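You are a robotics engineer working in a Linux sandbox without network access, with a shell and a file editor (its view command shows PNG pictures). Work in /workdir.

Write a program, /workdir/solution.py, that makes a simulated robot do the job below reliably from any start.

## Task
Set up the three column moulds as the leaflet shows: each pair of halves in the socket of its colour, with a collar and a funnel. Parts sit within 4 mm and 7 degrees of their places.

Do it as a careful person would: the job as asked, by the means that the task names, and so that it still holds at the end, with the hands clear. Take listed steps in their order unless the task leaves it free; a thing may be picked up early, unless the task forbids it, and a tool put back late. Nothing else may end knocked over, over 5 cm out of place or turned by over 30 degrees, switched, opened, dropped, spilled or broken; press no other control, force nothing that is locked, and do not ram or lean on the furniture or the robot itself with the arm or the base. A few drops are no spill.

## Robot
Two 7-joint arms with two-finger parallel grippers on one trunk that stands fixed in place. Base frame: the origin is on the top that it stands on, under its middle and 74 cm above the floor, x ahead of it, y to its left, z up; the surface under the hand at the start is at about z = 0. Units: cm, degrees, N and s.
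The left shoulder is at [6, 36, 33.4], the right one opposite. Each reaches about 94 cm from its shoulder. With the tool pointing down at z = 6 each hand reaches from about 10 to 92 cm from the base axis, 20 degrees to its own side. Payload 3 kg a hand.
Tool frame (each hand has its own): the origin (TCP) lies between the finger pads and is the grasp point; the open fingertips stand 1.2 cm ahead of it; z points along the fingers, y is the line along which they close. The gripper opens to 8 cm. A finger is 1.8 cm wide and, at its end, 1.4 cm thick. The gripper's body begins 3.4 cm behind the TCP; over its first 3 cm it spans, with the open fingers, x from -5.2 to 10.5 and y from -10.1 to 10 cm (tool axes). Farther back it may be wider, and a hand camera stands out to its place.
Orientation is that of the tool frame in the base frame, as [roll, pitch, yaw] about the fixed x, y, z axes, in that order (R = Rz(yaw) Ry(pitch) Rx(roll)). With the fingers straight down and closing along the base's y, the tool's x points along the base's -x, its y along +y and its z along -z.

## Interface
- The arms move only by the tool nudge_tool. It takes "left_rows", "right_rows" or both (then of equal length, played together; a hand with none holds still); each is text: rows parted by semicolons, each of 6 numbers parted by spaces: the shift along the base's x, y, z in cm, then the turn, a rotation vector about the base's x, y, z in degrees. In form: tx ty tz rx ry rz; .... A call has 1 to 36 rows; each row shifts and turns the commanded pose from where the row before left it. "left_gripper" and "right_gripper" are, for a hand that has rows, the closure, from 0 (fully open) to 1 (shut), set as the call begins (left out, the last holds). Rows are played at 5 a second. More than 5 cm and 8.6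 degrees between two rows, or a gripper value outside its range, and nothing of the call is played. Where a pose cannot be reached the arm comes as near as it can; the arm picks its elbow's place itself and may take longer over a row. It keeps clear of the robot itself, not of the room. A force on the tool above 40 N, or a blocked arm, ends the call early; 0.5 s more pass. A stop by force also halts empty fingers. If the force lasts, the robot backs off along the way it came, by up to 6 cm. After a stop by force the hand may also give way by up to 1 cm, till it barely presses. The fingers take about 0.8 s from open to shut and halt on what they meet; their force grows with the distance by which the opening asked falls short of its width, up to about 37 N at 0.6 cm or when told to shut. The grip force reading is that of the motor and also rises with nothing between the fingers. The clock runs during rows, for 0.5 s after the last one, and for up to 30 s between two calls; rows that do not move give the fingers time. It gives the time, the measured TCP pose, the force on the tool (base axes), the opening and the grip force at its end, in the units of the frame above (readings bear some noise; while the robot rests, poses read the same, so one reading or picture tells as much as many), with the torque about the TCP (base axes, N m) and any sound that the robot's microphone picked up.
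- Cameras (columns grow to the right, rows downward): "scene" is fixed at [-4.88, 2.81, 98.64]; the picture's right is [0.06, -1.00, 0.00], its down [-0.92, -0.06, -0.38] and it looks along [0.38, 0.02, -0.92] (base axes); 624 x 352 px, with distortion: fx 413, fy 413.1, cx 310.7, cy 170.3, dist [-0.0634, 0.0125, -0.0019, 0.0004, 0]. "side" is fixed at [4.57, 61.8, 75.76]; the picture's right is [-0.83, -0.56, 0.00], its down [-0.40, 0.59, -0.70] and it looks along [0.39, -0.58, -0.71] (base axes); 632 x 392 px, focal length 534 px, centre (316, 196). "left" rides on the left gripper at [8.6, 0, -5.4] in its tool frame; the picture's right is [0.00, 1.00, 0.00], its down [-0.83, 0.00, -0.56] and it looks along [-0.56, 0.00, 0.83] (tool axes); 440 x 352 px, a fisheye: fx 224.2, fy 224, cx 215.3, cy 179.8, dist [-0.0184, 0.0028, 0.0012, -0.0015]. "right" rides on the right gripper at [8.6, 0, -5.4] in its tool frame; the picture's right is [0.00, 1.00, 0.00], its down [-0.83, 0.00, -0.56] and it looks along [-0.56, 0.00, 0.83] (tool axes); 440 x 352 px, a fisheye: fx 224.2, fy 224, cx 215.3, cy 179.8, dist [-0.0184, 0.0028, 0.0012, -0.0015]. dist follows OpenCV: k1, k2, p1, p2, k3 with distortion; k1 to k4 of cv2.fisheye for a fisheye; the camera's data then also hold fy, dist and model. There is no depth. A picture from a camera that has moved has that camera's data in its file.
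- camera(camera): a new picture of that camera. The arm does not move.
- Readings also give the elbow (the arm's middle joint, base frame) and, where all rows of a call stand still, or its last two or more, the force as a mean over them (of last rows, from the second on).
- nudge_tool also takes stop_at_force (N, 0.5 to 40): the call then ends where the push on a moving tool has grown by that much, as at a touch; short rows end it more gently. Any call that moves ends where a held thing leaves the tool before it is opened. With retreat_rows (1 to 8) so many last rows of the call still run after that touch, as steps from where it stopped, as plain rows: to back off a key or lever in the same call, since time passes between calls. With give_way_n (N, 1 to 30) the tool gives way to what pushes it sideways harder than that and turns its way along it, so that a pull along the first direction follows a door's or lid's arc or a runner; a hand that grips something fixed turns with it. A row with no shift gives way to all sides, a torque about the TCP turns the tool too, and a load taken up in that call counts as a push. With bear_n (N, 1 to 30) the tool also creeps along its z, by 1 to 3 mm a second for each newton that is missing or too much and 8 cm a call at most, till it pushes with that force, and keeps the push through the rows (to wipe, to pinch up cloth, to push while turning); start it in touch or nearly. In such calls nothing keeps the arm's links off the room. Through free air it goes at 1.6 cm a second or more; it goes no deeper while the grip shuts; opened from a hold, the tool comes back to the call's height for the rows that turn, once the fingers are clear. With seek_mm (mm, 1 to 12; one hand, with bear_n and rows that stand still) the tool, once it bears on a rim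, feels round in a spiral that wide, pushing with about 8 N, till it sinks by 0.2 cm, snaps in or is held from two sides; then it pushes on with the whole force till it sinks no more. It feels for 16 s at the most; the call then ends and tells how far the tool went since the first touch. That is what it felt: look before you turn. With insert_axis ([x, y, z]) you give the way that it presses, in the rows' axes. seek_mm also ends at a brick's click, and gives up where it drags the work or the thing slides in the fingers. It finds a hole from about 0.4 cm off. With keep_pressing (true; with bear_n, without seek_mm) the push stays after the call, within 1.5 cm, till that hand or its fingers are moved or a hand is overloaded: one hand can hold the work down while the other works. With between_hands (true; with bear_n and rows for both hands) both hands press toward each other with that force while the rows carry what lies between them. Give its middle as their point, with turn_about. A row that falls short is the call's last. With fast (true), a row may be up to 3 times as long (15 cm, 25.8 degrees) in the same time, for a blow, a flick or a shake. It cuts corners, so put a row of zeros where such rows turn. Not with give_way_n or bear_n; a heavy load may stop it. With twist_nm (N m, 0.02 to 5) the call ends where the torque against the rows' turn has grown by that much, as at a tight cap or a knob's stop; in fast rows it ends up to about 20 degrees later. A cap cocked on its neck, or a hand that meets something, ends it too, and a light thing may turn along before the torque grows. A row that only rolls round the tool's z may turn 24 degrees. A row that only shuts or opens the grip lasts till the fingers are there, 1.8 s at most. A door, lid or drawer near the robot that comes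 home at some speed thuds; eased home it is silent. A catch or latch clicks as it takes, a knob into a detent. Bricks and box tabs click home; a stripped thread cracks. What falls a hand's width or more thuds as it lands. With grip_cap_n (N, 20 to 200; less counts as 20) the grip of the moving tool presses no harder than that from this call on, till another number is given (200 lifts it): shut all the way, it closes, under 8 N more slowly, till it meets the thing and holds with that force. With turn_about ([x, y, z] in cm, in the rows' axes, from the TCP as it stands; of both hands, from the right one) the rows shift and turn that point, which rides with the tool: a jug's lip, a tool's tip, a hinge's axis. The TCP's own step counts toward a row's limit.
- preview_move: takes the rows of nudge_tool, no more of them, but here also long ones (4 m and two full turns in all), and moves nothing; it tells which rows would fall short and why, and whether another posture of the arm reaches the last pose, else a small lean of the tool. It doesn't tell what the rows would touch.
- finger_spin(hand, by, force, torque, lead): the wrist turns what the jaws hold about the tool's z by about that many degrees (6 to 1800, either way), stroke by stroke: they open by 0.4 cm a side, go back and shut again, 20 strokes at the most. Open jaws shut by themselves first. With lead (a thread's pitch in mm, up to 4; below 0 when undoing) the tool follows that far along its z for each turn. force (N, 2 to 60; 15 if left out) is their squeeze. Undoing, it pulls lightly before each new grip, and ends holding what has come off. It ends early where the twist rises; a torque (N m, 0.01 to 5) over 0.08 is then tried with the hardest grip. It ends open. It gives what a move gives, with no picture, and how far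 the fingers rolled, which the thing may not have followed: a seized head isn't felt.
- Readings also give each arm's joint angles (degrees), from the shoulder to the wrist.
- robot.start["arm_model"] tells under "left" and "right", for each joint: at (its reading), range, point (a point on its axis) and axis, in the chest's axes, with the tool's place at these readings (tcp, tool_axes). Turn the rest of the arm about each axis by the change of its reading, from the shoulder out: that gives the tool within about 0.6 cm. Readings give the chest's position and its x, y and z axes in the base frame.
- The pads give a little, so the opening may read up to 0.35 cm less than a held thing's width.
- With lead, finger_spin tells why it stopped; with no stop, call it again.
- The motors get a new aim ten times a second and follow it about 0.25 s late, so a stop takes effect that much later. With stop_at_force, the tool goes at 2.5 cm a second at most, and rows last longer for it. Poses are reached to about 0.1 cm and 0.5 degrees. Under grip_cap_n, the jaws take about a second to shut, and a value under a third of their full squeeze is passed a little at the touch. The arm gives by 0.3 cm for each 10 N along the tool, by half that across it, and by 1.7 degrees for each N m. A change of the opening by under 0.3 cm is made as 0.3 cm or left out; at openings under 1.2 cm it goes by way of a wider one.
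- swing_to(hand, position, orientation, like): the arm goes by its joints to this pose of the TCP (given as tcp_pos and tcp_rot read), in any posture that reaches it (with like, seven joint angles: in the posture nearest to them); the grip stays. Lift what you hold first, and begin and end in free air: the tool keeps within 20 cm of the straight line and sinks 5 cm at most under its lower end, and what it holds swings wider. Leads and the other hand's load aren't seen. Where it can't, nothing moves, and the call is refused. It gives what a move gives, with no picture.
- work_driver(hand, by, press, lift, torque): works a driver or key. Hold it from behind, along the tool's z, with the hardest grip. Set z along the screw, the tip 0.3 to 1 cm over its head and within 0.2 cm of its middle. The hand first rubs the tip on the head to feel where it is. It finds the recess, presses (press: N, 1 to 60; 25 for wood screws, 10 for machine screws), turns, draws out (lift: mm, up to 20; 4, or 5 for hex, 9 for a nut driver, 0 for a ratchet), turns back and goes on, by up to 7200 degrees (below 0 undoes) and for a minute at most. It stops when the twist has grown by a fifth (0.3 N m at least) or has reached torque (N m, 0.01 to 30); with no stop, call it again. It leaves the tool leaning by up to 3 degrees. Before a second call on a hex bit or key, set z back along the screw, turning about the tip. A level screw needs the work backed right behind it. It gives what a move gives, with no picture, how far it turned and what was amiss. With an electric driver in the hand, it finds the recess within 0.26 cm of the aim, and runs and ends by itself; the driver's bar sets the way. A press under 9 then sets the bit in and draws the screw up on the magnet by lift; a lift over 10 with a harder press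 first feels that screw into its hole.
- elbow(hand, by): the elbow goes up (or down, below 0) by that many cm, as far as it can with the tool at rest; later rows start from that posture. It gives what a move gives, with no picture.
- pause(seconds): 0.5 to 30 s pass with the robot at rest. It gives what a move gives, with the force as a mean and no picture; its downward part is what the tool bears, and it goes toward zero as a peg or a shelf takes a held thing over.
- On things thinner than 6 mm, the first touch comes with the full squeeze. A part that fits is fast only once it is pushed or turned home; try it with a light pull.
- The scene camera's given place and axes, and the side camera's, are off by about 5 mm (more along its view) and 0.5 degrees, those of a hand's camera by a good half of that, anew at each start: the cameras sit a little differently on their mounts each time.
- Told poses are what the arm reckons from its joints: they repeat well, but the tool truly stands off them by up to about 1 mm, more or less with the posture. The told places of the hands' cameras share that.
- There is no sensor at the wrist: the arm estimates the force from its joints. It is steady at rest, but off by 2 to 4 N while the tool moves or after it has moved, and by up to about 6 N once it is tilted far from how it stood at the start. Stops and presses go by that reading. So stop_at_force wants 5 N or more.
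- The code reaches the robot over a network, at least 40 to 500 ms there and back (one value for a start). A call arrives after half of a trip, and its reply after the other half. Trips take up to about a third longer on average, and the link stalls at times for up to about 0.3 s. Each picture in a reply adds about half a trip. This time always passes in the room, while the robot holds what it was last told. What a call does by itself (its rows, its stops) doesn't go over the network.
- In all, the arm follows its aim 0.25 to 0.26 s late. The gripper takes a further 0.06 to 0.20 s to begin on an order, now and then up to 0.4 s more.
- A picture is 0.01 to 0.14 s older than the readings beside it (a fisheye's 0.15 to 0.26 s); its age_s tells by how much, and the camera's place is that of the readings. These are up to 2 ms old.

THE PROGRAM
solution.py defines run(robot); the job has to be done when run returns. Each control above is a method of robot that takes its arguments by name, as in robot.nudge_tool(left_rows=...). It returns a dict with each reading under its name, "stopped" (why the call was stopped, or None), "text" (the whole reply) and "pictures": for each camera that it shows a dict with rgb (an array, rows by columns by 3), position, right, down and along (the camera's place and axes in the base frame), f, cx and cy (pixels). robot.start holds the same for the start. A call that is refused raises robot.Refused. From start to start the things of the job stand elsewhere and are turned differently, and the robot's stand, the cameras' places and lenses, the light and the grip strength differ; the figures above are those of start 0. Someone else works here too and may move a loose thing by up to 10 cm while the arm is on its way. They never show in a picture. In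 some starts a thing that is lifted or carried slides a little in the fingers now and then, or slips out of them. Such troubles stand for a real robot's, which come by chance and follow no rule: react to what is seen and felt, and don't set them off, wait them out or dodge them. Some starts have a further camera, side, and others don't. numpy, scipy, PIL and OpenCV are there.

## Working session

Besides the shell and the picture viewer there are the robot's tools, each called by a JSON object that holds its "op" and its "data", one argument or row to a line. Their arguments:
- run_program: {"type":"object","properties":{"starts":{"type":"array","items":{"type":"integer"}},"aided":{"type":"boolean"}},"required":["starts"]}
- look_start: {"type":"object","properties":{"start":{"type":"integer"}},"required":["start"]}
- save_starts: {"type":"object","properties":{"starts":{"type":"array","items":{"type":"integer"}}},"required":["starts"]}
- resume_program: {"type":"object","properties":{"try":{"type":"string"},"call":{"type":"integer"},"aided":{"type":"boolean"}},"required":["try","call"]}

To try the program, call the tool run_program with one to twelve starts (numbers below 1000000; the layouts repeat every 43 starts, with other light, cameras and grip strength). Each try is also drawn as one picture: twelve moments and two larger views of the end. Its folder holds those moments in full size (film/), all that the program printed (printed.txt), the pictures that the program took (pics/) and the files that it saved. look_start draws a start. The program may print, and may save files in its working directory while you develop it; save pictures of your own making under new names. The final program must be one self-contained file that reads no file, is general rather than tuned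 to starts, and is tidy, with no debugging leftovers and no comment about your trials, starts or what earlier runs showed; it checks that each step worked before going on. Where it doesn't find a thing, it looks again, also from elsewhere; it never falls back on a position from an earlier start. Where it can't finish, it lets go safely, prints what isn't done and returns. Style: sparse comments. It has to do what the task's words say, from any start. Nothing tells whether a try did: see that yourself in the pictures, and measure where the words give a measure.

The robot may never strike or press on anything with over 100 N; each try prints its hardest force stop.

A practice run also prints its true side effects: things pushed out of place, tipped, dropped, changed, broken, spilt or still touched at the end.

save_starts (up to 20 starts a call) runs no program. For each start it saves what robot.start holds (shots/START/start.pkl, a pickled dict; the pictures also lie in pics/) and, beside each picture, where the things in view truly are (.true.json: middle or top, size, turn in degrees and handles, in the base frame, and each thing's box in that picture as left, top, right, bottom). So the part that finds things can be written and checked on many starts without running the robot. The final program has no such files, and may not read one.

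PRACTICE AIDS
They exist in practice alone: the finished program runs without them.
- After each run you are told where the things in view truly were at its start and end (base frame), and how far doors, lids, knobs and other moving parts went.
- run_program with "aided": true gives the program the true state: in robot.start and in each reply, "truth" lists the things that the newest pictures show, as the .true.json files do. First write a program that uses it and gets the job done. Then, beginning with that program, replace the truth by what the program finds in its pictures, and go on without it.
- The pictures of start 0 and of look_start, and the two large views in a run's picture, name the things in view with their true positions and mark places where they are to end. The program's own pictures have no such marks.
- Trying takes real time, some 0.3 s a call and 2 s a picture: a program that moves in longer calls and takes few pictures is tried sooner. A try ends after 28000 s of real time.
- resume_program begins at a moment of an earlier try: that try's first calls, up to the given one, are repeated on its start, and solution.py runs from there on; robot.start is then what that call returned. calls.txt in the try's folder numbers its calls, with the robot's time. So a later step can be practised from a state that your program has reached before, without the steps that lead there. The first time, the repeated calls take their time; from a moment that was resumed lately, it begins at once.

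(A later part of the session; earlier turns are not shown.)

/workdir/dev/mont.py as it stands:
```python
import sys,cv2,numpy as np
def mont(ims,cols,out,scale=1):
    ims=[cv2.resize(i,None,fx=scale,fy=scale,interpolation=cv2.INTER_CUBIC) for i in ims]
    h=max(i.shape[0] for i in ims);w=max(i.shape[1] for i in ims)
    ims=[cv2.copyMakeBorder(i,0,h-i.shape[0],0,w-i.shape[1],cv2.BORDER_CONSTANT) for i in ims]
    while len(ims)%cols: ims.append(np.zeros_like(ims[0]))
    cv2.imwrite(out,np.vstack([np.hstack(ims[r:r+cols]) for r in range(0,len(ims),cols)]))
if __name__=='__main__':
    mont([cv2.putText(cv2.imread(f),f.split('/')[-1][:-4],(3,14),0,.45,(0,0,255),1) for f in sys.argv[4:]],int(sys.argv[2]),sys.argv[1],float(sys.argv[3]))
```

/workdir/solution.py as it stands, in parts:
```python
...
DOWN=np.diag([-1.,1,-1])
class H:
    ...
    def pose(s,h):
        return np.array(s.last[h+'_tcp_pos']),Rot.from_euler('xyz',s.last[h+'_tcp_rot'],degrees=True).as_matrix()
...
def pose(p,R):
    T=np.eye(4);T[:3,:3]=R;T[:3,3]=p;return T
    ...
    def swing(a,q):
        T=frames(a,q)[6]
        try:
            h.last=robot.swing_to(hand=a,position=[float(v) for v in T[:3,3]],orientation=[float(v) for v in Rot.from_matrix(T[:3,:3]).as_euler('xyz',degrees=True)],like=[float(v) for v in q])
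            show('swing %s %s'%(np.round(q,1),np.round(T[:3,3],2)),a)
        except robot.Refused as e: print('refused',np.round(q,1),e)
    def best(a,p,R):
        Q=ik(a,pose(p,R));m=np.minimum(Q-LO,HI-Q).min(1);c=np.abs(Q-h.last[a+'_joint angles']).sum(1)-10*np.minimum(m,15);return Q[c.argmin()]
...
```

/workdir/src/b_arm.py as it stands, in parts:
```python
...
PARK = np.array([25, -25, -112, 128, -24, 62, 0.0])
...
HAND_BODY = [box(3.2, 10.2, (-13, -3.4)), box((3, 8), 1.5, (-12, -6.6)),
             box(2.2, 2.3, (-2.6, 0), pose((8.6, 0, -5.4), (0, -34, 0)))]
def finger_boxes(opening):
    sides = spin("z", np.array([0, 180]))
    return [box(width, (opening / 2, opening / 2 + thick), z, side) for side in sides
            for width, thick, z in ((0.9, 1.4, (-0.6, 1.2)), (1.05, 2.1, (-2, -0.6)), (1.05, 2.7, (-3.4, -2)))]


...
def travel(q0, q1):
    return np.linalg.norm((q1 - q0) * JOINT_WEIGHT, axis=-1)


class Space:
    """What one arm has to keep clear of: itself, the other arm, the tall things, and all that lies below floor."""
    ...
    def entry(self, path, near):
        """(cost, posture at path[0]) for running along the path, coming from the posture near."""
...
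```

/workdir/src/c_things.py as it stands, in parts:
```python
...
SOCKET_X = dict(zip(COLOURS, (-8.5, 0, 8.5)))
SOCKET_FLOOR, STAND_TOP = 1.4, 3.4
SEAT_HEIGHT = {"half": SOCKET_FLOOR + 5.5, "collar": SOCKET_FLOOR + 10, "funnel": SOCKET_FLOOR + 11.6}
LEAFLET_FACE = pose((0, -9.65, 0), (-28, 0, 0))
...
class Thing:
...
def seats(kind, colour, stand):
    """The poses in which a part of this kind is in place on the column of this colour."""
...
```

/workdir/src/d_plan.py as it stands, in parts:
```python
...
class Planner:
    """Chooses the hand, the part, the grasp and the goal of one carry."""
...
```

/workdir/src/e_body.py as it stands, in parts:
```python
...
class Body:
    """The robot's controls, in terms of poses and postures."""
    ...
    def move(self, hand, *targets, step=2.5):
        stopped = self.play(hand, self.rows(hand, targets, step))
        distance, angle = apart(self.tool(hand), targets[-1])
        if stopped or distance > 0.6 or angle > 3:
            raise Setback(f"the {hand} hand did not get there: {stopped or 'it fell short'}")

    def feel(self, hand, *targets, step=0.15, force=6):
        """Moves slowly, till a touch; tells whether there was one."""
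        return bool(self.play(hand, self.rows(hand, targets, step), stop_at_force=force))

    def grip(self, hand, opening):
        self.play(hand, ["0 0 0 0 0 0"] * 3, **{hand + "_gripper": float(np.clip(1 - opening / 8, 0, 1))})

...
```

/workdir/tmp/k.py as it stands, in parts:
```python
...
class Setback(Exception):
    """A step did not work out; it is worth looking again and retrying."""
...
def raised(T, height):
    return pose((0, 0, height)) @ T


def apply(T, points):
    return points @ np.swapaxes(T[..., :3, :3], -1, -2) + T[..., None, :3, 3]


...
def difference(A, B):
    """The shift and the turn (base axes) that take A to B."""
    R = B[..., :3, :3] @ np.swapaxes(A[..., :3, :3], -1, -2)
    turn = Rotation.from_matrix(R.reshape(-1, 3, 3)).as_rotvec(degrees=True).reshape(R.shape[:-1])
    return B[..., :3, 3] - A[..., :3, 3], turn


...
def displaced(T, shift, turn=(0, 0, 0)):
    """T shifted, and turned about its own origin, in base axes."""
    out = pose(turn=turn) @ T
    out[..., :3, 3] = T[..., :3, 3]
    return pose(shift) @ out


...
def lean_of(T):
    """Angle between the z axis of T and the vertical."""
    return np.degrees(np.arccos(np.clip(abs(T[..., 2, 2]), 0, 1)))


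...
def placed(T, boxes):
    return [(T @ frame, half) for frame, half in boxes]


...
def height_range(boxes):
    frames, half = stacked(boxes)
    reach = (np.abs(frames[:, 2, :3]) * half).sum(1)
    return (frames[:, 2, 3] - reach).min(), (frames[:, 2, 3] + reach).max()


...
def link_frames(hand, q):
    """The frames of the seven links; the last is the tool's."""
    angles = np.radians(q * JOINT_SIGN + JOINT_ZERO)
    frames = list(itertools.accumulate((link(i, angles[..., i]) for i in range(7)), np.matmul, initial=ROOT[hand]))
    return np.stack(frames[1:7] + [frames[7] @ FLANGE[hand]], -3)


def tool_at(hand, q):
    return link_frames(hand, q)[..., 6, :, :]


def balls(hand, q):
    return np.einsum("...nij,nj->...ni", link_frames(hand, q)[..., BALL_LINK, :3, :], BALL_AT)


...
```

```bash
cd /workdir; python - <<'E'
import numpy as np
src=''.join(open(f'src/{n}.py').read() for n in ('a_head','b_arm','c_things'))
exec(src)
for q in ([15,-30,-100,105,-28,55,0],[10,-35,-80,110,-35,55,0],[5,-40,-70,115,-38,60,0],[0,-40,-65,120,-35,55,0],[0,-45,-60,125,-38,55,0]):
    q=np.array(q,float);F=link_frames('right',q);print(q,F[6,:3,3].round(1),F[6,:3,2].round(2),'elbow',F[3,:3,3].round(1),'maxx',(balls('right',q)[:,0]+BALL_RADIUS).max().round(1))
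E
```

```text
[  15.  -30. -100.  105.  -28.   55.    0.] [   1.1 -100.7   37.7] [ 0.12 -0.27 -0.95] elbow [ -8.4 -48.3  60.1] maxx 13.7
[ 10. -35. -80. 110. -35.  55.   0.] [ 14.  -97.5  44.3] [ 0.2  -0.36 -0.91] elbow [ -9.3 -46.9  60.1] maxx 22.4
[  5. -40. -70. 115. -38.  60.   0.] [ 16.7 -92.9  45.5] [ 0.22 -0.32 -0.92] elbow [-11.4 -45.3  59.4] maxx 24.5
[  0. -40. -65. 120. -35.  55.   0.] [ 18.8 -90.8  46.2] [ 0.28 -0.34 -0.89] elbow [-11.6 -43.5  59.8] maxx 26.1
[  0. -45. -60. 125. -38.  55.   0.] [ 22.5 -87.   46.6] [ 0.33 -0.34 -0.88] elbow [-13.4 -43.1  58.7] maxx 28.9
```

```bash
cd /workdir; sed -i 's/^PARK = .*/PARK = np.array([0, -45, -62, 128, -38, 60, 0.0])/' src/b_arm.py
cat > dev/stubjob.py <<'E'

import time, pickle
NAMES={'column stand':'stand','shell holder':'rack','funnel holder':'tray','column mould leaflet':'leaflet','column collar':'collar','pouring funnel':'funnel'}
def from_truth(truth):
    out=[]
    for t in truth:
        kind='half' if 'half' in t['name'] else NAMES.get(t['name'])
        if not kind: continue
        c=np.array(t['centre'],float)
        if kind not in EXTENT: c[2]=0
        th=Thing(kind,t['name'].split()[0] if kind=='half' else None,pose(c,(0,0,t['yaw']))); th.tilt=t['tilt']; out.append(th)
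    return out

class World:
    def __init__(s,body): s.body=body; s.things=[]
    def solids(s,but=None): return [TABLE]+[b for t in s.things if t is not but for b in t.solids()]
    def top(s,but=None): return max(height_range(t.solids())[1] for t in s.things if t is not but and t.kind!='leaflet')
    def one(s,kind): return next(t for t in s.things if t.kind==kind)
    def work_space(s,hand):
        tall=s.one('leaflet').solids()+[(t.T,np.array(EXTENT[t.kind])) for t in s.things if t.kind in EXTENT and height_range(t.solids())[1]>5.5]
        return Space(hand,PARK,tall,5)
    def travel_space(s,hand,but=None):
        return Space(hand,s.body.joints(HANDS[hand=='left']),s.one('leaflet').solids(),s.top(but))
    def hover(s,tool,part,T):
        low=min(height_range(placed(T,SOLIDS[part.kind]))[0],height_range(placed(tool,HAND_BODY+finger_boxes(8)))[0]-1)
        own=height_range(placed(T,SOLIDS[part.kind]))[1]-(tool[2,3]-2.5)
        return raised(tool,max(s.top(part)+2.7-low,own+2.7))

SHOTS=[]
def shot(body,hand,tag):
    r=body.robot.camera(camera=hand)
    SHOTS.append(dict(tag=tag,hand=hand,pic=dict(r['pictures'][hand]),state={k:v for k,v in body.state.items() if k not in('pictures','truth','text')},truth=r.get('truth')))
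    return r.get('truth')
def say(body,hand,tag,want=None):
    s=body.state
    err='' if want is None else ' err %s %s'%tuple(np.round(v,2) for v in difference(want,body.tool(hand)))
    print(f"  {tag}: t{s['time_s']} {s[hand+'_tcp_pos']} F{s[hand+'_ft_force']} gap {s[hand+'_finger_gap']} {s[hand+'_grasp_force']}{err} {s['stopped'] or ''}")
def truth_of(truth,part,near):
    c=[t for t in from_truth(truth) if t.kind==part.kind and t.colour==part.colour]
    return min(c,key=lambda t:np.linalg.norm(t.T[:3,3]-near[:3,3])) if c else None
def fmt(t): return 'none' if t is None else f"{t.T[:3,3].round(2)} yaw {np.degrees(np.arctan2(t.T[1,0],t.T[0,0])):.1f} tilt {t.tilt}"

def carry(body,world,plan,colour):
    hand,part,grasp,goal=plan
    other=HANDS[hand=='left']
    if travel(body.joints(other),PARK)>10: body.swing(other,PARK,world.travel_space(other))
    tool=part.T@grasp.tool; top=world.hover(tool,part,part.T)
    q=world.work_space(hand).entry([top,tool],body.joints(hand))[1]
    body.swing(hand,q,world.travel_space(hand)); body.grip(hand,grasp.opening); say(body,hand,'hover',top)
    seen=truth_of(shot(body,hand,'hover'),part,part.T)
    body.move(hand,raised(tool,4)); say(body,hand,'near',raised(tool,4))
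    seen=truth_of(shot(body,hand,'near'),part,part.T)
    if seen is None or np.linalg.norm(seen.T[:3,3]-part.T[:3,3])>.3: body.move(hand,top); raise Setback('moved: '+fmt(seen))
    body.move(hand,raised(tool,2)); body.feel(hand,tool,step=.5,force=8); say(body,hand,'down',tool)
    body.grip(hand,0); say(body,hand,'shut',tool)
    held=np.linalg.inv(body.tool(hand))@part.T
    body.move(hand,raised(body.tool(hand),2.5),step=1); say(body,hand,'lift')
    body.move(hand,top); say(body,hand,'top',top)
    tool=goal@np.linalg.inv(held); top=world.hover(tool,part,goal)
    q=world.work_space(hand).entry([top,tool],body.joints(hand))[1]
    load=apply(held,CORNERS*EXTENT[part.kind])
    body.swing(hand,q,world.travel_space(hand,part),load); body.grip(hand,0); say(body,hand,'over',top)
    seen=truth_of(shot(body,hand,'over'),part,body.tool(hand)@held); print('   held',fmt(seen),'expected',(body.tool(hand)@held)[:3,3].round(2))
    depth={'half':2.0,'collar':1.8,'funnel':1.7}[part.kind]
    partner=part.kind=='half' and any(t.seat==colour for t in world.things)
    side=goal[:3,1]*(.5 if partner else 0)
    body.move(hand,displaced(top,side),displaced(raised(tool,depth+2.5),side)); say(body,hand,'above',displaced(raised(tool,depth+2.5),side))
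    seen=truth_of(shot(body,hand,'above'),part,body.tool(hand)@held); print('   held',fmt(seen),'expected',(body.tool(hand)@held)[:3,3].round(2))
    fix=(body.tool(hand)@held)[:3,3]-seen.T[:3,3]
    tool=displaced(tool,fix)
    body.move(hand,raised(tool,depth+.6),step=.6); say(body,hand,'mouth',raised(tool,depth+.6))
    seen=truth_of(shot(body,hand,'mouth'),part,body.tool(hand)@held); print('   held',fmt(seen),'goal',goal[:3,3].round(2))
    touched=body.feel(hand,raised(tool,-.6 if part.kind!='funnel' else -1.5)); say(body,hand,'in',tool)
    seen=truth_of(shot(body,hand,'in'),part,body.tool(hand)@held); print('   held',fmt(seen),'goal',goal[:3,3].round(2))
    body.grip(hand,grasp.opening); say(body,hand,'open')
    body.move(hand,raised(body.tool(hand),4),step=1)
    seen=truth_of(shot(body,hand,'after'),part,goal); print('   after',fmt(seen),'goal',goal[:3,3].round(2))
    body.move(hand,top)
    part.T=goal; part.seat=colour

def run(robot):
    np.set_printoptions(suppress=True)
    body=Body(robot); world=World(body); world.things=from_truth(robot.start['truth'])
    try:
        for hand in HANDS:
            T=body.tool(hand); body.move(hand,raised(T,42-T[2,3]))
        for hand in HANDS: body.swing(hand,PARK,world.travel_space(hand))
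        world.things=from_truth(robot.camera(camera='scene')['truth']); print(len(world.things),'things')
        for kind,colour in [('half',c) for c in COLOURS for _ in 'ab']+[(k,c) for k in('collar','funnel') for c in COLOURS]:
            for attempt in range(3):
                t0=time.time()
                goals=seats(kind,colour,world.one('stand'))
                goals=[g for g in goals if not any(t.seat and t.kind==kind and np.linalg.norm(t.T[:3,3]-g[:3,3])<.9 for t in world.things)]
                parts=[t for t in world.things if t.kind==kind and not t.seat and t.colour in(None,colour) and t.tilt<3]
                P=Planner(world,body); plan=P.best([(0,p,g,goal) for p in parts for g in GRASPS[kind] if g.fits for goal in goals])
                if plan is None: print('no plan',kind,colour); break
                print(kind,colour,plan.hand,plan.part.T[:3,3].round(1),'width',plan.grasp.width,'at',plan.grasp.tool[:3,3].round(2),'lean',lean_of(plan.grasp.tool).round(),'cost',round(P.cost,1),'plan time',round(time.time()-t0,1))
                try: carry(body,world,plan,colour); break
                except Setback as e:
                    print('SETBACK',e)
                    if 'moved' not in str(e): raise
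                    new=from_truth(robot.camera(camera='scene')['truth'])
                    for t in world.things:
                        if not any(n.kind==t.kind and np.linalg.norm(n.T[:3,3]-t.T[:3,3])<.3 for n in new) and not t.seat:
                            c=[n for n in new if n.kind==t.kind and n.colour==t.colour and not any(np.linalg.norm(n.T[:3,3]-o.T[:3,3])<.9 for o in world.things if o.kind==t.kind)]
                            if c: t.T,t.tilt=c[0].T,c[0].tilt
        for hand in HANDS: body.swing(hand,PARK,world.travel_space(hand))
    finally:
        pickle.dump(SHOTS,open('shots.pkl','wb'))
E
cat src/{a_head,b_arm,c_things,d_plan,e_body}.py dev/stubjob.py > solution.py
cat > tmp/t2.py <<'E'
import sys,json,time,pickle
exec(open('solution.py').read())
class B:
    def joints(s,h): return PARK
np.set_printoptions(suppress=True)
for S in map(int,sys.argv[1:]):
    body=B();world=World(body);world.things=from_truth(json.load(open(f'shots/{S}/pics/000_scene.true.json'))['things'])
    print('start',S,len(world.things))
    for kind,colour in [('half',c) for c in COLOURS for _ in 'ab']+[(k,c) for k in('collar','funnel') for c in COLOURS]:
        t0=time.time()
        goals=seats(kind,colour,world.one('stand'))
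        goals=[g for g in goals if not any(t.seat and t.kind==kind and np.linalg.norm(t.T[:3,3]-g[:3,3])<.9 for t in world.things)]
        parts=[t for t in world.things if t.kind==kind and not t.seat and t.colour in(None,colour) and t.tilt<3]
        P=Planner(world,body); plan=P.best([(0,p,g,goal) for p in parts for g in GRASPS[kind] if g.fits for goal in goals])
        if plan is None: print('no plan',kind,colour,[p.T[:3,3] for p in parts],round(time.time()-t0,1)); continue
        print(' ',kind,colour,plan.hand,plan.part.T[:3,3].round(1),'width',plan.grasp.width,'at',plan.grasp.tool[:3,3].round(2),'lean',lean_of(plan.grasp.tool).round(),'cost',round(P.cost,1),'plan time',round(time.time()-t0,1))
        plan.part.T=plan.goal;plan.part.seat=colour
E
python tmp/t2.py 0 10
```

```text
start 0 16
  half green right [26.9 31.1  6.3] width 4.0 at [0.   0.2  5.05] lean 0.0 cost 8.2 plan time 0.2
  half green right [32.5 23.9  6.3] width 4.0 at [0.   0.2  5.05] lean 0.0 cost 10.0 plan time 0.1
  half yellow right [26.9 23.9  6.3] width 4.4 at [0.  0.2 3.2] lean 0.0 cost 7.1 plan time 0.2
  half yellow right [38.1 31.1  6.3] width 4.0 at [0.   0.2  5.05] lean 0.0 cost 8.1 plan time 0.1
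  half purple right [38.1 23.9  6.3] width 4.0 at [0.   0.2  5.05] lean 0.0 cost 10.7 plan time 2.5
  half purple right [32.5 31.1  6.3] width 4.0 at [0.   0.55 5.05] lean 0.0 cost 12.5 plan time 2.4
  collar green left [ 26.9 -19.9   2.4] width 4.3 at [0.  0.  0.6] lean 0.0 cost 7.5 plan time 0.2
  collar yellow left [ 33.5 -19.9   2.4] width 4.3 at [0.  0.  0.6] lean 0.0 cost 7.6 plan time 0.2
  collar purple left [ 40.1 -19.9   2.4] width 4.3 at [0.   0.   1.24] lean 10.0 cost 11.6 plan time 0.7
  funnel green left [ 26.9 -27.3   2.6] width 4.76 at [0.  0.  1.7] lean 0.0 cost 6.8 plan time 0.4
  funnel yellow left [ 33.5 -27.3   2.6] width 4.76 at [0.  0.  1.7] lean 0.0 cost 4.2 plan time 0.3
  funnel purple left [ 40.1 -27.3   2.6] width 4.76 at [0.  0.  1.7] lean 0.0 cost 7.7 plan time 0.2
start 10 14
  half green right [22.5 23.9  6.3] width 4.0 at [0.   0.2  5.05] lean 0.0 cost 13.4 plan time 1.9
  half green right [16.9 31.1  6.3] width 4.0 at [0.   0.9  5.19] lean 10.0 cost 25.9 plan time 0.7
  half yellow right [28.1 31.1  6.3] width 4.0 at [0.   0.2  5.05] lean 0.0 cost 8.1 plan time 0.4
  half yellow right [16.9 23.9  6.3] width 4.0 at [0.   0.55 5.19] lean 10.0 cost 15.9 plan time 1.0
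  half purple right [28.1 23.9  6.3] width 4.4 at [0.  0.2 3.2] lean 0.0 cost 8.1 plan time 0.2
  half purple right [22.5 31.1  6.3] width 4.0 at [0.   0.55 5.19] lean 10.0 cost 13.4 plan time 0.9
  collar green left [ 23.5 -19.9   2.4] width 4.3 at [0.  0.  0.6] lean 0.0 cost 8.8 plan time 0.4
  collar yellow left [ 30.1 -19.9   2.4] width 4.3 at [0.  0.  0.6] lean 0.0 cost 9.1 plan time 0.3
  collar purple left [ 16.9 -19.9   2.4] width 4.3 at [0.   0.   0.74] lean 10.0 cost 12.6 plan time 0.6
  funnel green left [ 23.5 -27.3   2.6] width 4.76 at [0.  0.  1.7] lean 0.0 cost 8.0 plan time 0.5
  funnel yellow left [ 30.1 -27.3   2.6] width 4.76 at [0.  0.  1.7] lean 0.0 cost 4.8 plan time 0.5
  funnel purple left [ 16.9 -27.3   2.6] width 4.76 at [0.  0.  1.7] lean 20.0 cost 10.9 plan time 2.3
```

{"op": "run_program", "data": {
  "starts": [0],
  "aided": true
}}

```text
start 0: the program crashed; ended at 12 s after 7 calls; force stops 0; side effects: none; picture: runs/007_start0/film.png
truly, at the start (base frame, cm): column stand middle [25.8, 4.0, 1.7], turned 180.0 degrees; green column half middle [26.9, 31.1, 6.3], turned -90.0 degrees; green column half middle [32.5, 23.9, 6.3], turned -90.0 degrees; column collar middle [26.9, -19.9, 2.4], turned -90.0 degrees; pouring funnel middle [26.9, -27.3, 2.6], turned 90.0 degrees; yellow column half middle [26.9, 23.9, 6.3], turned 90.0 degrees; yellow column half middle [38.1, 31.1, 6.3], turned -90.0 degrees; column collar middle [33.5, -19.9, 2.4], turned -90.0 degrees; pouring funnel middle [33.5, -27.3, 2.6], turned 90.0 degrees; purple column half middle [32.5, 31.1, 6.3], turned 90.0 degrees; purple column half middle [38.1, 23.9, 6.3], turned 90.0 degrees; column collar middle [40.1, -19.9, 2.4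], turned -90.0 degrees; pouring funnel middle [40.1, -27.3, 2.6], turned 90.0 degrees; column mould leaflet middle [56.4, 4.5, 13.3], turned -92.0 degrees; funnel holder middle [33.5, -23.5, 0.8], turned -90.0 degrees; shell holder middle [32.5, 27.5, 1.4], turned -90.0 degrees
truly, at the end (base frame, cm): column stand middle [25.8, 4.0, 1.7], turned 180.0 degrees; green column half middle [26.9, 31.1, 6.3], turned -90.0 degrees; green column half middle [32.5, 23.9, 6.3], turned -90.0 degrees; column collar middle [26.9, -19.9, 2.4], turned -90.0 degrees; pouring funnel middle [26.9, -27.3, 2.6], turned 90.0 degrees; yellow column half middle [26.9, 23.9, 6.3], turned 90.0 degrees; yellow column half middle [38.1, 31.1, 6.3], turned -90.0 degrees; column collar middle [33.5, -19.9, 2.4], turned -90.0 degrees; pouring funnel middle [33.5, -27.3, 2.6], turned 90.0 degrees; purple column half middle [32.5, 31.1, 6.3], turned 90.0 degrees; purple column half middle [38.1, 23.9, 6.3], turned 90.0 degrees; column collar middle [40.1, -19.9, 2.4], turned -90.0 degrees; pouring funnel middle [40.1, -27.3, 2.6], turned 90.0 degrees
13 things
Traceback (most recent call last):
  File "solution.py", line 686, in run
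    P=Planner(world,body); plan=P.best([(0,p,g,goal) for p in parts for g in GRASPS[kind] if g.fits for goal in goals])
  File "solution.py", line 473, in __init__
    self.spaces = {hand: world.work_space(hand) for hand in HANDS}
                         ~~~~~~~~~~~~~~~~^^^^^^
  File "solution.py", line 611, in work_space
    tall=s.one('leaflet').solids()+[(t.T,np.array(EXTENT[t.kind])) for t in s.things if t.kind in EXTENT and height_range(t.solids())[1]>5.5]
         ~~~~~^^^^^^^^^^^
  File "solution.py", line 609, in one
    def one(s,kind): return next(t for t in s.things if t.kind==kind)
                            ~~~~^^^^^^^^^^^^^^^^^^^^^^^^^^^^^^^^^^^^^
StopIteration
```

```bash
cd /workdir; python - <<'E'
s=open('dev/stubjob.py').read()
s=s.replace("world.things=from_truth(robot.camera(camera='scene')['truth']);","world.things=[t for t in world.things if t.kind not in EXTENT]+[t for t in from_truth(robot.camera(camera='scene')['truth']) if t.kind in EXTENT];")
open('dev/stubjob.py','w').write(s)
E
cat src/{a_head,b_arm,c_things,d_plan,e_body}.py dev/stubjob.py > solution.py
```

```text
(no output)
```

{"op": "run_program", "data": {
  "starts": [0],
  "aided": true
}}

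```text
start 0: the program ran to its end; ended at 482 s after 325 calls; force stops 0; side effects: none; picture: runs/008_start0/film.png
truly, at the start (base frame, cm): column stand middle [25.8, 4.0, 1.7], turned 180.0 degrees; green column half middle [26.9, 31.1, 6.3], turned -90.0 degrees; green column half middle [32.5, 23.9, 6.3], turned -90.0 degrees; column collar middle [26.9, -19.9, 2.4], turned -90.0 degrees; pouring funnel middle [26.9, -27.3, 2.6], turned 90.0 degrees; yellow column half middle [26.9, 23.9, 6.3], turned 90.0 degrees; yellow column half middle [38.1, 31.1, 6.3], turned -90.0 degrees; column collar middle [33.5, -19.9, 2.4], turned -90.0 degrees; pouring funnel middle [33.5, -27.3, 2.6], turned 90.0 degrees; purple column half middle [32.5, 31.1, 6.3], turned 90.0 degrees; purple column half middle [38.1, 23.9, 6.3], turned 90.0 degrees; column collar middle [40.1, -19.9, 2.4], turned -90.0 degrees; pouring funnel middle [40.1, -27.3, 2.6], turned 90.0 degrees; column mould leaflet middle [56.4, 4.5, 13.3], turned -92.0 degrees; funnel holder middle [33.5, -23.5, 0.8], turned -90.0 degrees; shell holder middle [32.5, 27.5, 1.4], turned -90.0 degrees
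truly, at the end (base frame, cm): column stand middle [25.8, 4.0, 1.7], turned 180.0 degrees; green column half middle [34.3, 3.1, 6.7], turned -180.0 degrees; green column half middle [34.3, 4.9, 6.7], turned 0.0 degrees; column collar middle [34.3, 4.0, 11.2], turned -180.0 degrees; pouring funnel middle [34.3, 3.9, 13.2], turned 90.0 degrees; yellow column half middle [25.8, 3.1, 6.7], turned 180.0 degrees; yellow column half middle [25.8, 4.9, 6.7], turned 0.0 degrees; column collar middle [25.8, 4.0, 11.2], turned 180.0 degrees; pouring funnel middle [25.8, 4.0, 13.2], turned 90.0 degrees; purple column half middle [17.3, 5.0, 6.7], turned 0.0 degrees; purple column half middle [17.3, 3.2, 6.7], turned 180.0 degrees; column collar middle [17.3, 4.1, 11.2], turned 0.0 degrees; pouring funnel middle [17.3, 4.0, 13.2], turned 90.0 degrees
 t426.1 [25.8, 3.98, 18.82] F[1.2, -0.5, 2.6] gap 4.5 37.3 err [ 0.01 -0.02 -0.06] [ 0.1 -0.   0. ] 
   held [25.8  4.  17.1] yaw 90.0 tilt 0 expected [25.81  3.98 17.14]
  mouth: t427.8 [25.84, 3.98, 17.07] F[2.0, 0.3, 2.2] gap 4.5 37.0 err [ 0.04 -0.    0.05] [-0.  0.  0.] 
   held [25.8  4.  15.3] yaw 90.0 tilt 0 goal [25.8  4.  13. ]
  in: t432.3 [25.85, 3.93, 14.89] F[0.1, -0.1, 1.7] gap 4.5 37.0 err [ 0.05 -0.05  0.17] [-0.   0.  -0.1] stopped in row 18 (left hand): the force on the tool changed by as much as was asked; the commanded pose now lies on the row's line, as far along as the tool got
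   held [25.8  3.9 13.2] yaw 90.0 tilt 0 goal [25.8  4.  13. ]
  open: t434.2 [25.85, 3.93, 14.89] F[0.0, -0.2, 1.4] gap 5.7 0.1 
   after [25.8  4.  13.2] yaw 90.0 tilt 0 goal [25.8  4.  13. ]
funnel purple left [ 40.1 -27.3   2.6] width 4.76 at [0.  0.  1.7] lean 0.0 cost 4.5 plan time 0.2
  hover: t442.8 [40.09, -27.29, 21.9] F[0.3, 0.1, 0.4] gap 5.7 0.0 err [-0.01  0.01  0.  ] [ 0.1  0.2 -0. ] 
  near: t445.0 [40.1, -27.34, 8.33] F[1.4, 0.7, 1.2] gap 5.7 0.0 err [ 0.   -0.04  0.03] [-0.3 -0.2 -0.1] 
  down: t448.0 [40.02, -27.24, 4.19] F[0.5, -0.1, 1.0] gap 5.7 0.1 err [-0.08  0.06 -0.11] [ 0.2  0.4 -0.1] 
  shut: t450.2 [40.04, -27.27, 4.3] F[0.2, 1.1, 3.2] gap 4.5 36.6 err [-0.06  0.03  0.  ] [-0.2  0.3 -0.1] 
  lift: t451.5 [40.01, -27.21, 6.64] F[1.3, 1.4, -0.2] gap 4.5 36.8 
  top: t453.9 [40.1, -27.4, 22.01] F[0.8, 0.0, 1.9] gap 4.5 35.8 err [ 0.   -0.1   0.11] [-0.1 -0.1  0.4] 
  over: t459.5 [17.25, 4.03, 21.89] F[1.0, 0.2, 1.6] gap 4.5 36.3 err [ 0.01 -0.   -0.01] [-0.1 -0.1  0. ] 
   held [17.3  4.  20.1] yaw 90.0 tilt 0 expected [17.31  4.   20.19]
  above: t461.4 [17.26, 4.07, 18.87] F[1.6, -0.2, 1.0] gap 4.5 36.7 err [ 0.02  0.04 -0.03] [-0.1  0.   0. ] 
   held [17.3  4.  17.2] yaw 90.0 tilt 0 expected [17.32  4.04 17.17]
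  mouth: t463.2 [17.25, 4.04, 16.97] F[2.2, 0.2, 2.2] gap 4.5 36.7 err [-0.01 -0.03 -0.  ] [-0.1 -0.1  0. ] 
   held [17.3  4.  15.3] yaw 90.0 tilt 0 goal [17.3  4.  13. ]
  in: t467.6 [17.22, 4.02, 14.87] F[0.1, 0.3, 2.2] gap 4.5 36.1 err [-0.04 -0.05  0.2 ] [-0.1 -0.1  0. ] stopped in row 17 (left hand): the force on the tool changed by as much as was asked; the commanded pose now lies on the row's line, as far along as the tool got
   held [17.3  4.  13.2] yaw 90.0 tilt 0 goal [17.3  4.  13. ]
  open: t469.5 [17.22, 4.02, 14.87] F[0.3, 0.3, 1.8] gap 5.7 0.0 
   after [17.3  4.  13.2] yaw 90.0 tilt 0 goal [17.3  4.  13. ]
```

```bash
cd /workdir; sed 's/stopped in row.*/STOP/' runs/008_start0/printed.txt | grep -v -E "hover|lift|top:|over:|above|open" | cut -c1-150 | head -112 | awk 'NR<=28 || NR>=72'
```

```text
16 things
half green right [26.9 31.1  6.3] width 4.0 at [0.   0.2  5.05] lean 0.0 cost 8.2 plan time 0.2
  near: t25.5 [27.09, 31.13, 15.36] F[0.0, -0.4, 0.0] gap 4.99 0.1 err [-0.01  0.03  0.01] [0.3 0.  0.3] 
  down: t28.3 [27.11, 31.08, 11.38] F[-1.5, -0.7, 0.6] gap 4.99 0.0 err [ 0.01 -0.02  0.03] [-0.2  0.  -0.2] 
  shut: t29.8 [27.07, 31.08, 11.37] F[-1.3, -0.2, 1.1] gap 3.94 37.0 err [-0.03 -0.02  0.02] [-0.2 -0.   0.3] 
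   held [34.4  3.  20. ] yaw -180.0 tilt 0 expected [34.41  3.05 19.99]
   held [34.2  3.  11.4] yaw 180.0 tilt 0 expected [34.29  3.09 11.4 ]
  mouth: t43.5 [34.33, 3.0, 14.54] F[-0.6, -0.9, -0.3] gap 3.94 36.5 err [-0.04 -0.02 -0.03] [-0.1 -0.1 -0.2] 
   held [34.3  3.1  9.5] yaw 180.0 tilt 0 goal [34.3  3.1  6.9]
  in: t49.1 [34.33, 3.02, 11.77] F[0.0, -1.0, 0.1] gap 3.94 37.1 err [-0.04  0.   -0.2 ] [-0.  -0.   0.3] STOP
   held [34.3  3.1  6.7] yaw -180.0 tilt 0 goal [34.3  3.1  6.9]
   after [34.3  3.1  6.7] yaw -180.0 tilt 0 goal [34.3  3.1  6.9]
half green right [32.5 23.9  6.3] width 4.0 at [0.   0.2  5.05] lean 0.0 cost 7.0 plan time 0.1
  near: t61.5 [32.74, 23.9, 15.3] F[-1.3, -0.6, -0.1] gap 5.05 0.0 err [ 0.04  0.   -0.05] [-0.1  0.1  0. ] 
  down: t64.6 [32.69, 23.93, 11.4] F[-0.8, -2.6, 0.3] gap 5.05 0.0 err [-0.01  0.03  0.05] [ 0.2 -0.1 -0.1] 
  shut: t66.1 [32.69, 23.93, 11.41] F[-0.9, -2.7, 0.2] gap 3.94 37.5 err [-0.01  0.03  0.06] [ 0.2 -0.2 -0.1] 
   held [34.3  5.  20.6] yaw 0.0 tilt 0 expected [34.33  4.9  20.53]
   held [34.1  5.5 11.5] yaw 0.0 tilt 0 expected [34.19  5.42 11.43]
  mouth: t80.5 [34.45, 5.0, 14.6] F[-1.5, 0.0, 0.0] gap 3.94 36.5 err [ 0.09 -0.01  0.06] [-0.  -0.4  0.1] 
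   held [34.5  4.9  9.5] yaw 0.0 tilt 1 goal [34.3  4.9  6.9]
  in: t85.8 [34.41, 5.01, 11.76] F[-1.7, -1.0, 0.0] gap 3.94 36.8 err [ 0.05  0.   -0.18] [-0.1  0.2  0. ] STOP
   held [34.3  4.9  6.7] yaw 0.0 tilt 0 goal [34.3  4.9  6.9]
   after [34.3  4.9  6.7] yaw 0.0 tilt 0 goal [34.3  4.9  6.9]
half yellow right [26.9 23.9  6.3] width 4.4 at [0.  0.2 3.2] lean 0.0 cost 5.9 plan time 0.1
  near: t99.4 [26.65, 23.96, 13.48] F[0.0, -0.8, 0.0] gap 5.42 0.1 err [-0.05  0.06 -0.02] [-0.2  0.4  0.1] 
  down: t102.6 [26.76, 23.95, 9.41] F[-1.1, -1.4, 1.2] gap 5.42 0.0 err [ 0.06  0.05 -0.09] [-0.3  0.  -0. ] 
  shut: t104.3 [26.75, 23.95, 9.42] F[-1.5, -0.9, 0.6] gap 4.4 37.0 err [ 0.05  0.05 -0.08] [-0.2  0.  -0.1] 
   held [25.8  3.2 20.7] yaw 180.0 tilt 0 expected [25.85  3.09 20.59]
   held [34.2  4.  16.8] yaw -180.0 tilt 0 expected [34.26  4.   16.8 ]
   held [34.3  4.  15.7] yaw -180.0 tilt 0 expected [34.35  3.98 15.65]
  mouth: t294.9 [34.45, 3.94, 14.37] F[1.8, -0.4, 0.9] gap 4.25 37.0 err [ 0.01 -0.03  0.  ] [ 0.4  0.4 -0. ] 
   held [34.3  4.  13.7] yaw -180.0 tilt 0 goal [34.3  4.  11.4]
  in: t300.1 [34.42, 3.98, 11.83] F[0.6, -0.5, 1.8] gap 4.25 36.8 err [-0.02  0.01 -0.14] [-0.1 -0.2  0. ] STOP
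   held [34.3  4.  11.2] yaw -180.0 tilt 0 goal [34.3  4.  11.4]
   after [34.3  4.  11.2] yaw -180.0 tilt 0 goal [34.3  4.  11.4]
collar yellow left [ 33.5 -19.9   2.4] width 4.3 at [0.  0.  0.6] lean 0.0 cost 4.3 plan time 0.1
  near: t311.9 [33.5, -19.96, 7.04] F[1.5, 1.2, 0.9] gap 5.24 0.0 err [ 0.   -0.06  0.04] [-0.1 -0.2 -0.3] 
  down: t314.8 [33.53, -19.95, 2.97] F[0.4, 0.7, 2.1] gap 5.24 0.1 err [ 0.03 -0.05 -0.03] [-0.   0.3  0.2] 
  shut: t316.4 [33.51, -19.84, 2.97] F[0.7, 0.4, 1.9] gap 4.25 36.9 err [ 0.01  0.06 -0.03] [-0.   0.3  0.1] 
   held [25.9  4.  16.9] yaw 180.0 tilt 0 expected [25.83  4.   16.82]
   held [25.8  4.1 15.7] yaw -180.0 tilt 0 expected [25.72  4.03 15.69]
  mouth: t327.2 [25.82, 3.87, 14.4] F[1.0, 0.5, 0.6] gap 4.25 36.3 err [ 0.04 -0.05  0.04] [-0.   0.2 -0.2] 
   held [25.8  3.9 13.8] yaw 180.0 tilt 0 goal [25.8  4.  11.4]
  in: t332.4 [25.8, 3.9, 11.76] F[-0.1, 0.6, 0.5] gap 4.25 36.9 err [ 0.02 -0.02 -0.2 ] [ 0.1 -0.1  0.2] STOP
   held [25.8  3.9 11.2] yaw -180.0 tilt 0 goal [25.8  4.  11.4]
   after [25.8  4.  11.2] yaw 180.0 tilt 1 goal [25.8  4.  11.4]
collar purple left [ 40.1 -19.9   2.4] width 4.3 at [0.   0.   0.74] lean 10.0 cost 9.8 plan time 0.3
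  near: t344.9 [40.12, -19.95, 7.11] F[0.5, 0.1, 0.5] gap 5.24 0.1 err [ 0.02 -0.05 -0.03] [-0.2   0.2   0.03] 
  down: t347.9 [40.15, -19.9, 3.11] F[0.4, 0.4, 1.2] gap 5.24 0.1 err [ 0.05  0.   -0.03] [ 0.4  -0.1   0.08] 
  shut: t349.4 [40.15, -19.9, 3.12] F[0.4, 0.5, 1.6] gap 4.25 37.3 err [ 0.05  0.   -0.02] [ 0.4  -0.1  -0.02] 
   held [17.3  4.1 16.8] yaw 0.0 tilt 0 expected [17.27  4.03 16.73]
   held [17.4  4.1 15.8] yaw 0.0 tilt 0 expected [17.42  4.01 15.75]
  mouth: t361.3 [17.2, 3.94, 14.43] F[0.2, 0.3, 2.5] gap 4.25 36.5 err [-0.12 -0.02 -0.04] [ 0.1  -0.2  -0.22] 
   held [17.2  4.  13.7] yaw 0.0 tilt 0 goal [17.3  4.  11.4]
  in: t366.1 [17.33, 3.91, 11.94] F[0.0, 1.1, 2.0] gap 4.25 37.0 err [ 0.01 -0.05 -0.13] [ 0.1  -0.1  -0.22] STOP
   held [17.4  3.9 11.2] yaw 0.0 tilt 0 goal [17.3  4.  11.4]
   after [17.3  4.  11.2] yaw 0.0 tilt 0 goal [17.3  4.  11.4]
funnel green left [ 26.9 -27.3   2.6] width 4.76 at [0.  0.  1.7] lean 0.0 cost 3.7 plan time 0.4
  near: t378.7 [26.92, -27.34, 8.35] F[1.0, -0.4, 2.0] gap 5.74 0.0 err [ 0.02 -0.04  0.05] [-0.   0.1  0.1] 
  down: t381.4 [26.99, -27.27, 4.29] F[0.4, 0.9, 3.4] gap 5.74 0.0 err [ 0.09  0.03 -0.01] [-0.   0.1  0.1] 
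  shut: t382.9 [26.92, -27.27, 4.32] F[-0.1, -0.3, 2.3] gap 4.5 36.4 err [0.02 0.03 0.02] [-0.  -0.3  0. ] 
   held [34.2  4.  18.7] yaw 90.0 tilt 0 expected [34.28  4.02 18.69]
   held [34.3  4.  17.2] yaw 90.0 tilt 0 expected [34.34  3.98 17.24]
  mouth: t394.4 [34.34, 4.01, 17.0] F[0.4, -1.0, 2.0] gap 4.5 36.5 err [-0.02  0.   -0.06] [ 0.3 -0.  -0.4] 
   held [34.3  4.  15.2] yaw 90.0 tilt 1 goal [34.3  4.  13. ]
  in: t399.1 [34.36, 3.96, 14.91] F[1.6, -0.5, 0.9] gap 4.5 35.9 err [-0.   -0.05  0.15] [0.2 0.  0.3] STOP
   held [34.3  3.9 13.2] yaw 91.0 tilt 0 goal [34.3  4.  13. ]
   after [34.3  3.9 13.2] yaw 90.0 tilt 0 goal [34.3  4.  13. ]
funnel yellow left [ 33.5 -27.3   2.6] width 4.76 at [0.  0.  1.7] lean 0.0 cost 0.9 plan time 0.3
```

```bash
cd /workdir; cat > dev/show.py <<'E'
import sys,pickle,cv2
sys.path.insert(0,'dev')
from mont import mont
S=pickle.load(open(sys.argv[1]+'/shots.pkl','rb'))
idx=[int(a) for a in sys.argv[4:]]
mont([cv2.putText(S[i]['pic']['rgb'][:,:,::-1].copy(),f"{i} {S[i]['tag']}",(3,14),0,.45,(0,0,255),1) for i in idx],int(sys.argv[2]),'tmp/a.png',float(sys.argv[3]))
E
python dev/show.py runs/008_start0 4 1.1 0 1 2 4 9 11 13 16 44 45 46 48
```

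```text
(no output)
```

View /workdir/tmp/a.png

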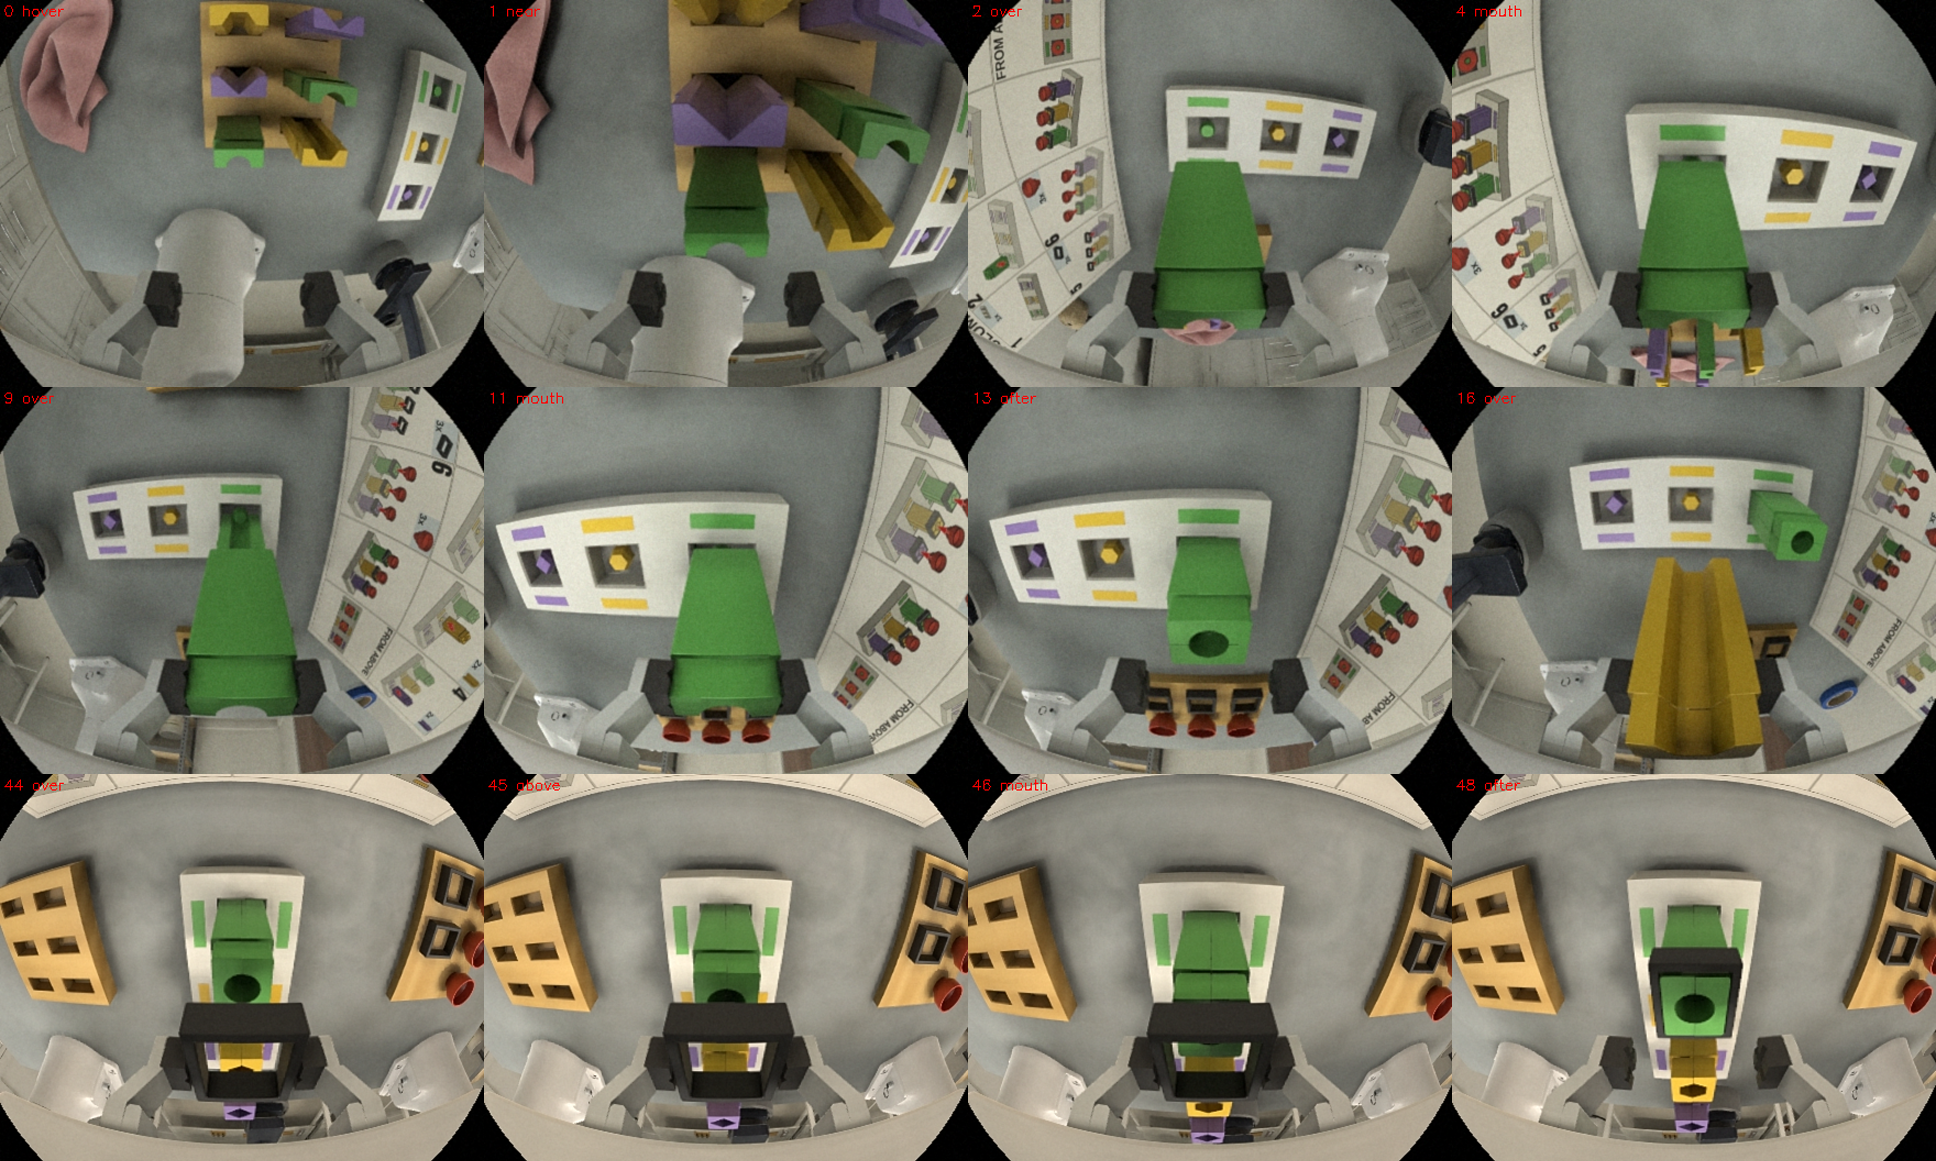

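```bash
cd /workdir; python - <<'E'
s=open('src/c_things.py').read()
s=s.replace('SOCKET_FLOOR, STAND_TOP = 1.4, 3.4','SOCKET_FLOOR, STAND_TOP = 1.2, 3.4').replace('"funnel": SOCKET_FLOOR + 11.6','"funnel": SOCKET_FLOOR + 12')
open('src/c_things.py','w').write(s)
s=open('dev/stubjob.py').read()
s=s[:s.index('def run(robot)')]
open('dev/stub0.py','w').write(s)
E
cat > dev/scanjob.py <<'E'

def scan(body,hand,space,point,height,yaws,tag):
    todo=[]
    for yaw in yaws:
        opts=[space.entry([pose((*point,height),(0,0,yaw+d))@DOWN@pose((3,0,0))],body.joints(hand)) for d in(0,20,-20)]
        c,q=min(((c+k*.5,q) for k,(c,q) in enumerate(opts)),key=lambda o:o[0])
        if q is not None: todo.append(tool_at(hand,q))
    while todo:
        opts=[space.entry([T],body.joints(hand)) for T in todo]
        k=int(np.argmin([travel(body.joints(hand),q) for c,q in opts])); todo.pop(k)
        body.swing(hand,opts[k][1],space); body.grip(hand,8); shot(body,hand,tag); print(hand,tag,body.state['time_s'],body.tool(hand)[:3,3].round(1),body.joints(hand))

def run(robot):
    np.set_printoptions(suppress=True)
    body=Body(robot); world=World(body); world.things=from_truth(robot.start['truth'])
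    wall=[box((62,90),90,(0,150))]
    try:
        for hand in HANDS:
            T=body.tool(hand); body.move(hand,raised(T,42-T[2,3]))
        for hand in HANDS:
            other=HANDS[hand=='left']
            body.swing(other,PARK,Space(other,body.joints(hand),wall,27))
            space=Space(hand,PARK,wall,27)
            scan(body,hand,space,(32,0),32,(60,180,300),'mid')
            scan(body,hand,space,(30,-28 if hand=='left' else 30),32,(60,180,300),'side')
            st=from_truth(SHOTS[-4]['truth']); st=[t for t in st if t.kind=='stand'][0]
            yaw=np.degrees(np.arctan2(st.T[1,0],st.T[0,0]))
            scan(body,hand,Space(hand,PARK,world.one('leaflet').solids(),12),st.T[:2,3],17,(yaw+90,yaw-90),'stand')
            body.move(hand,raised(body.tool(hand),16))
    finally:
        pickle.dump(SHOTS,open('shots.pkl','wb'))
E
cat src/{a_head,b_arm,c_things,d_plan,e_body}.py dev/stub0.py dev/scanjob.py > solution.py
```

```text
(no output)
```

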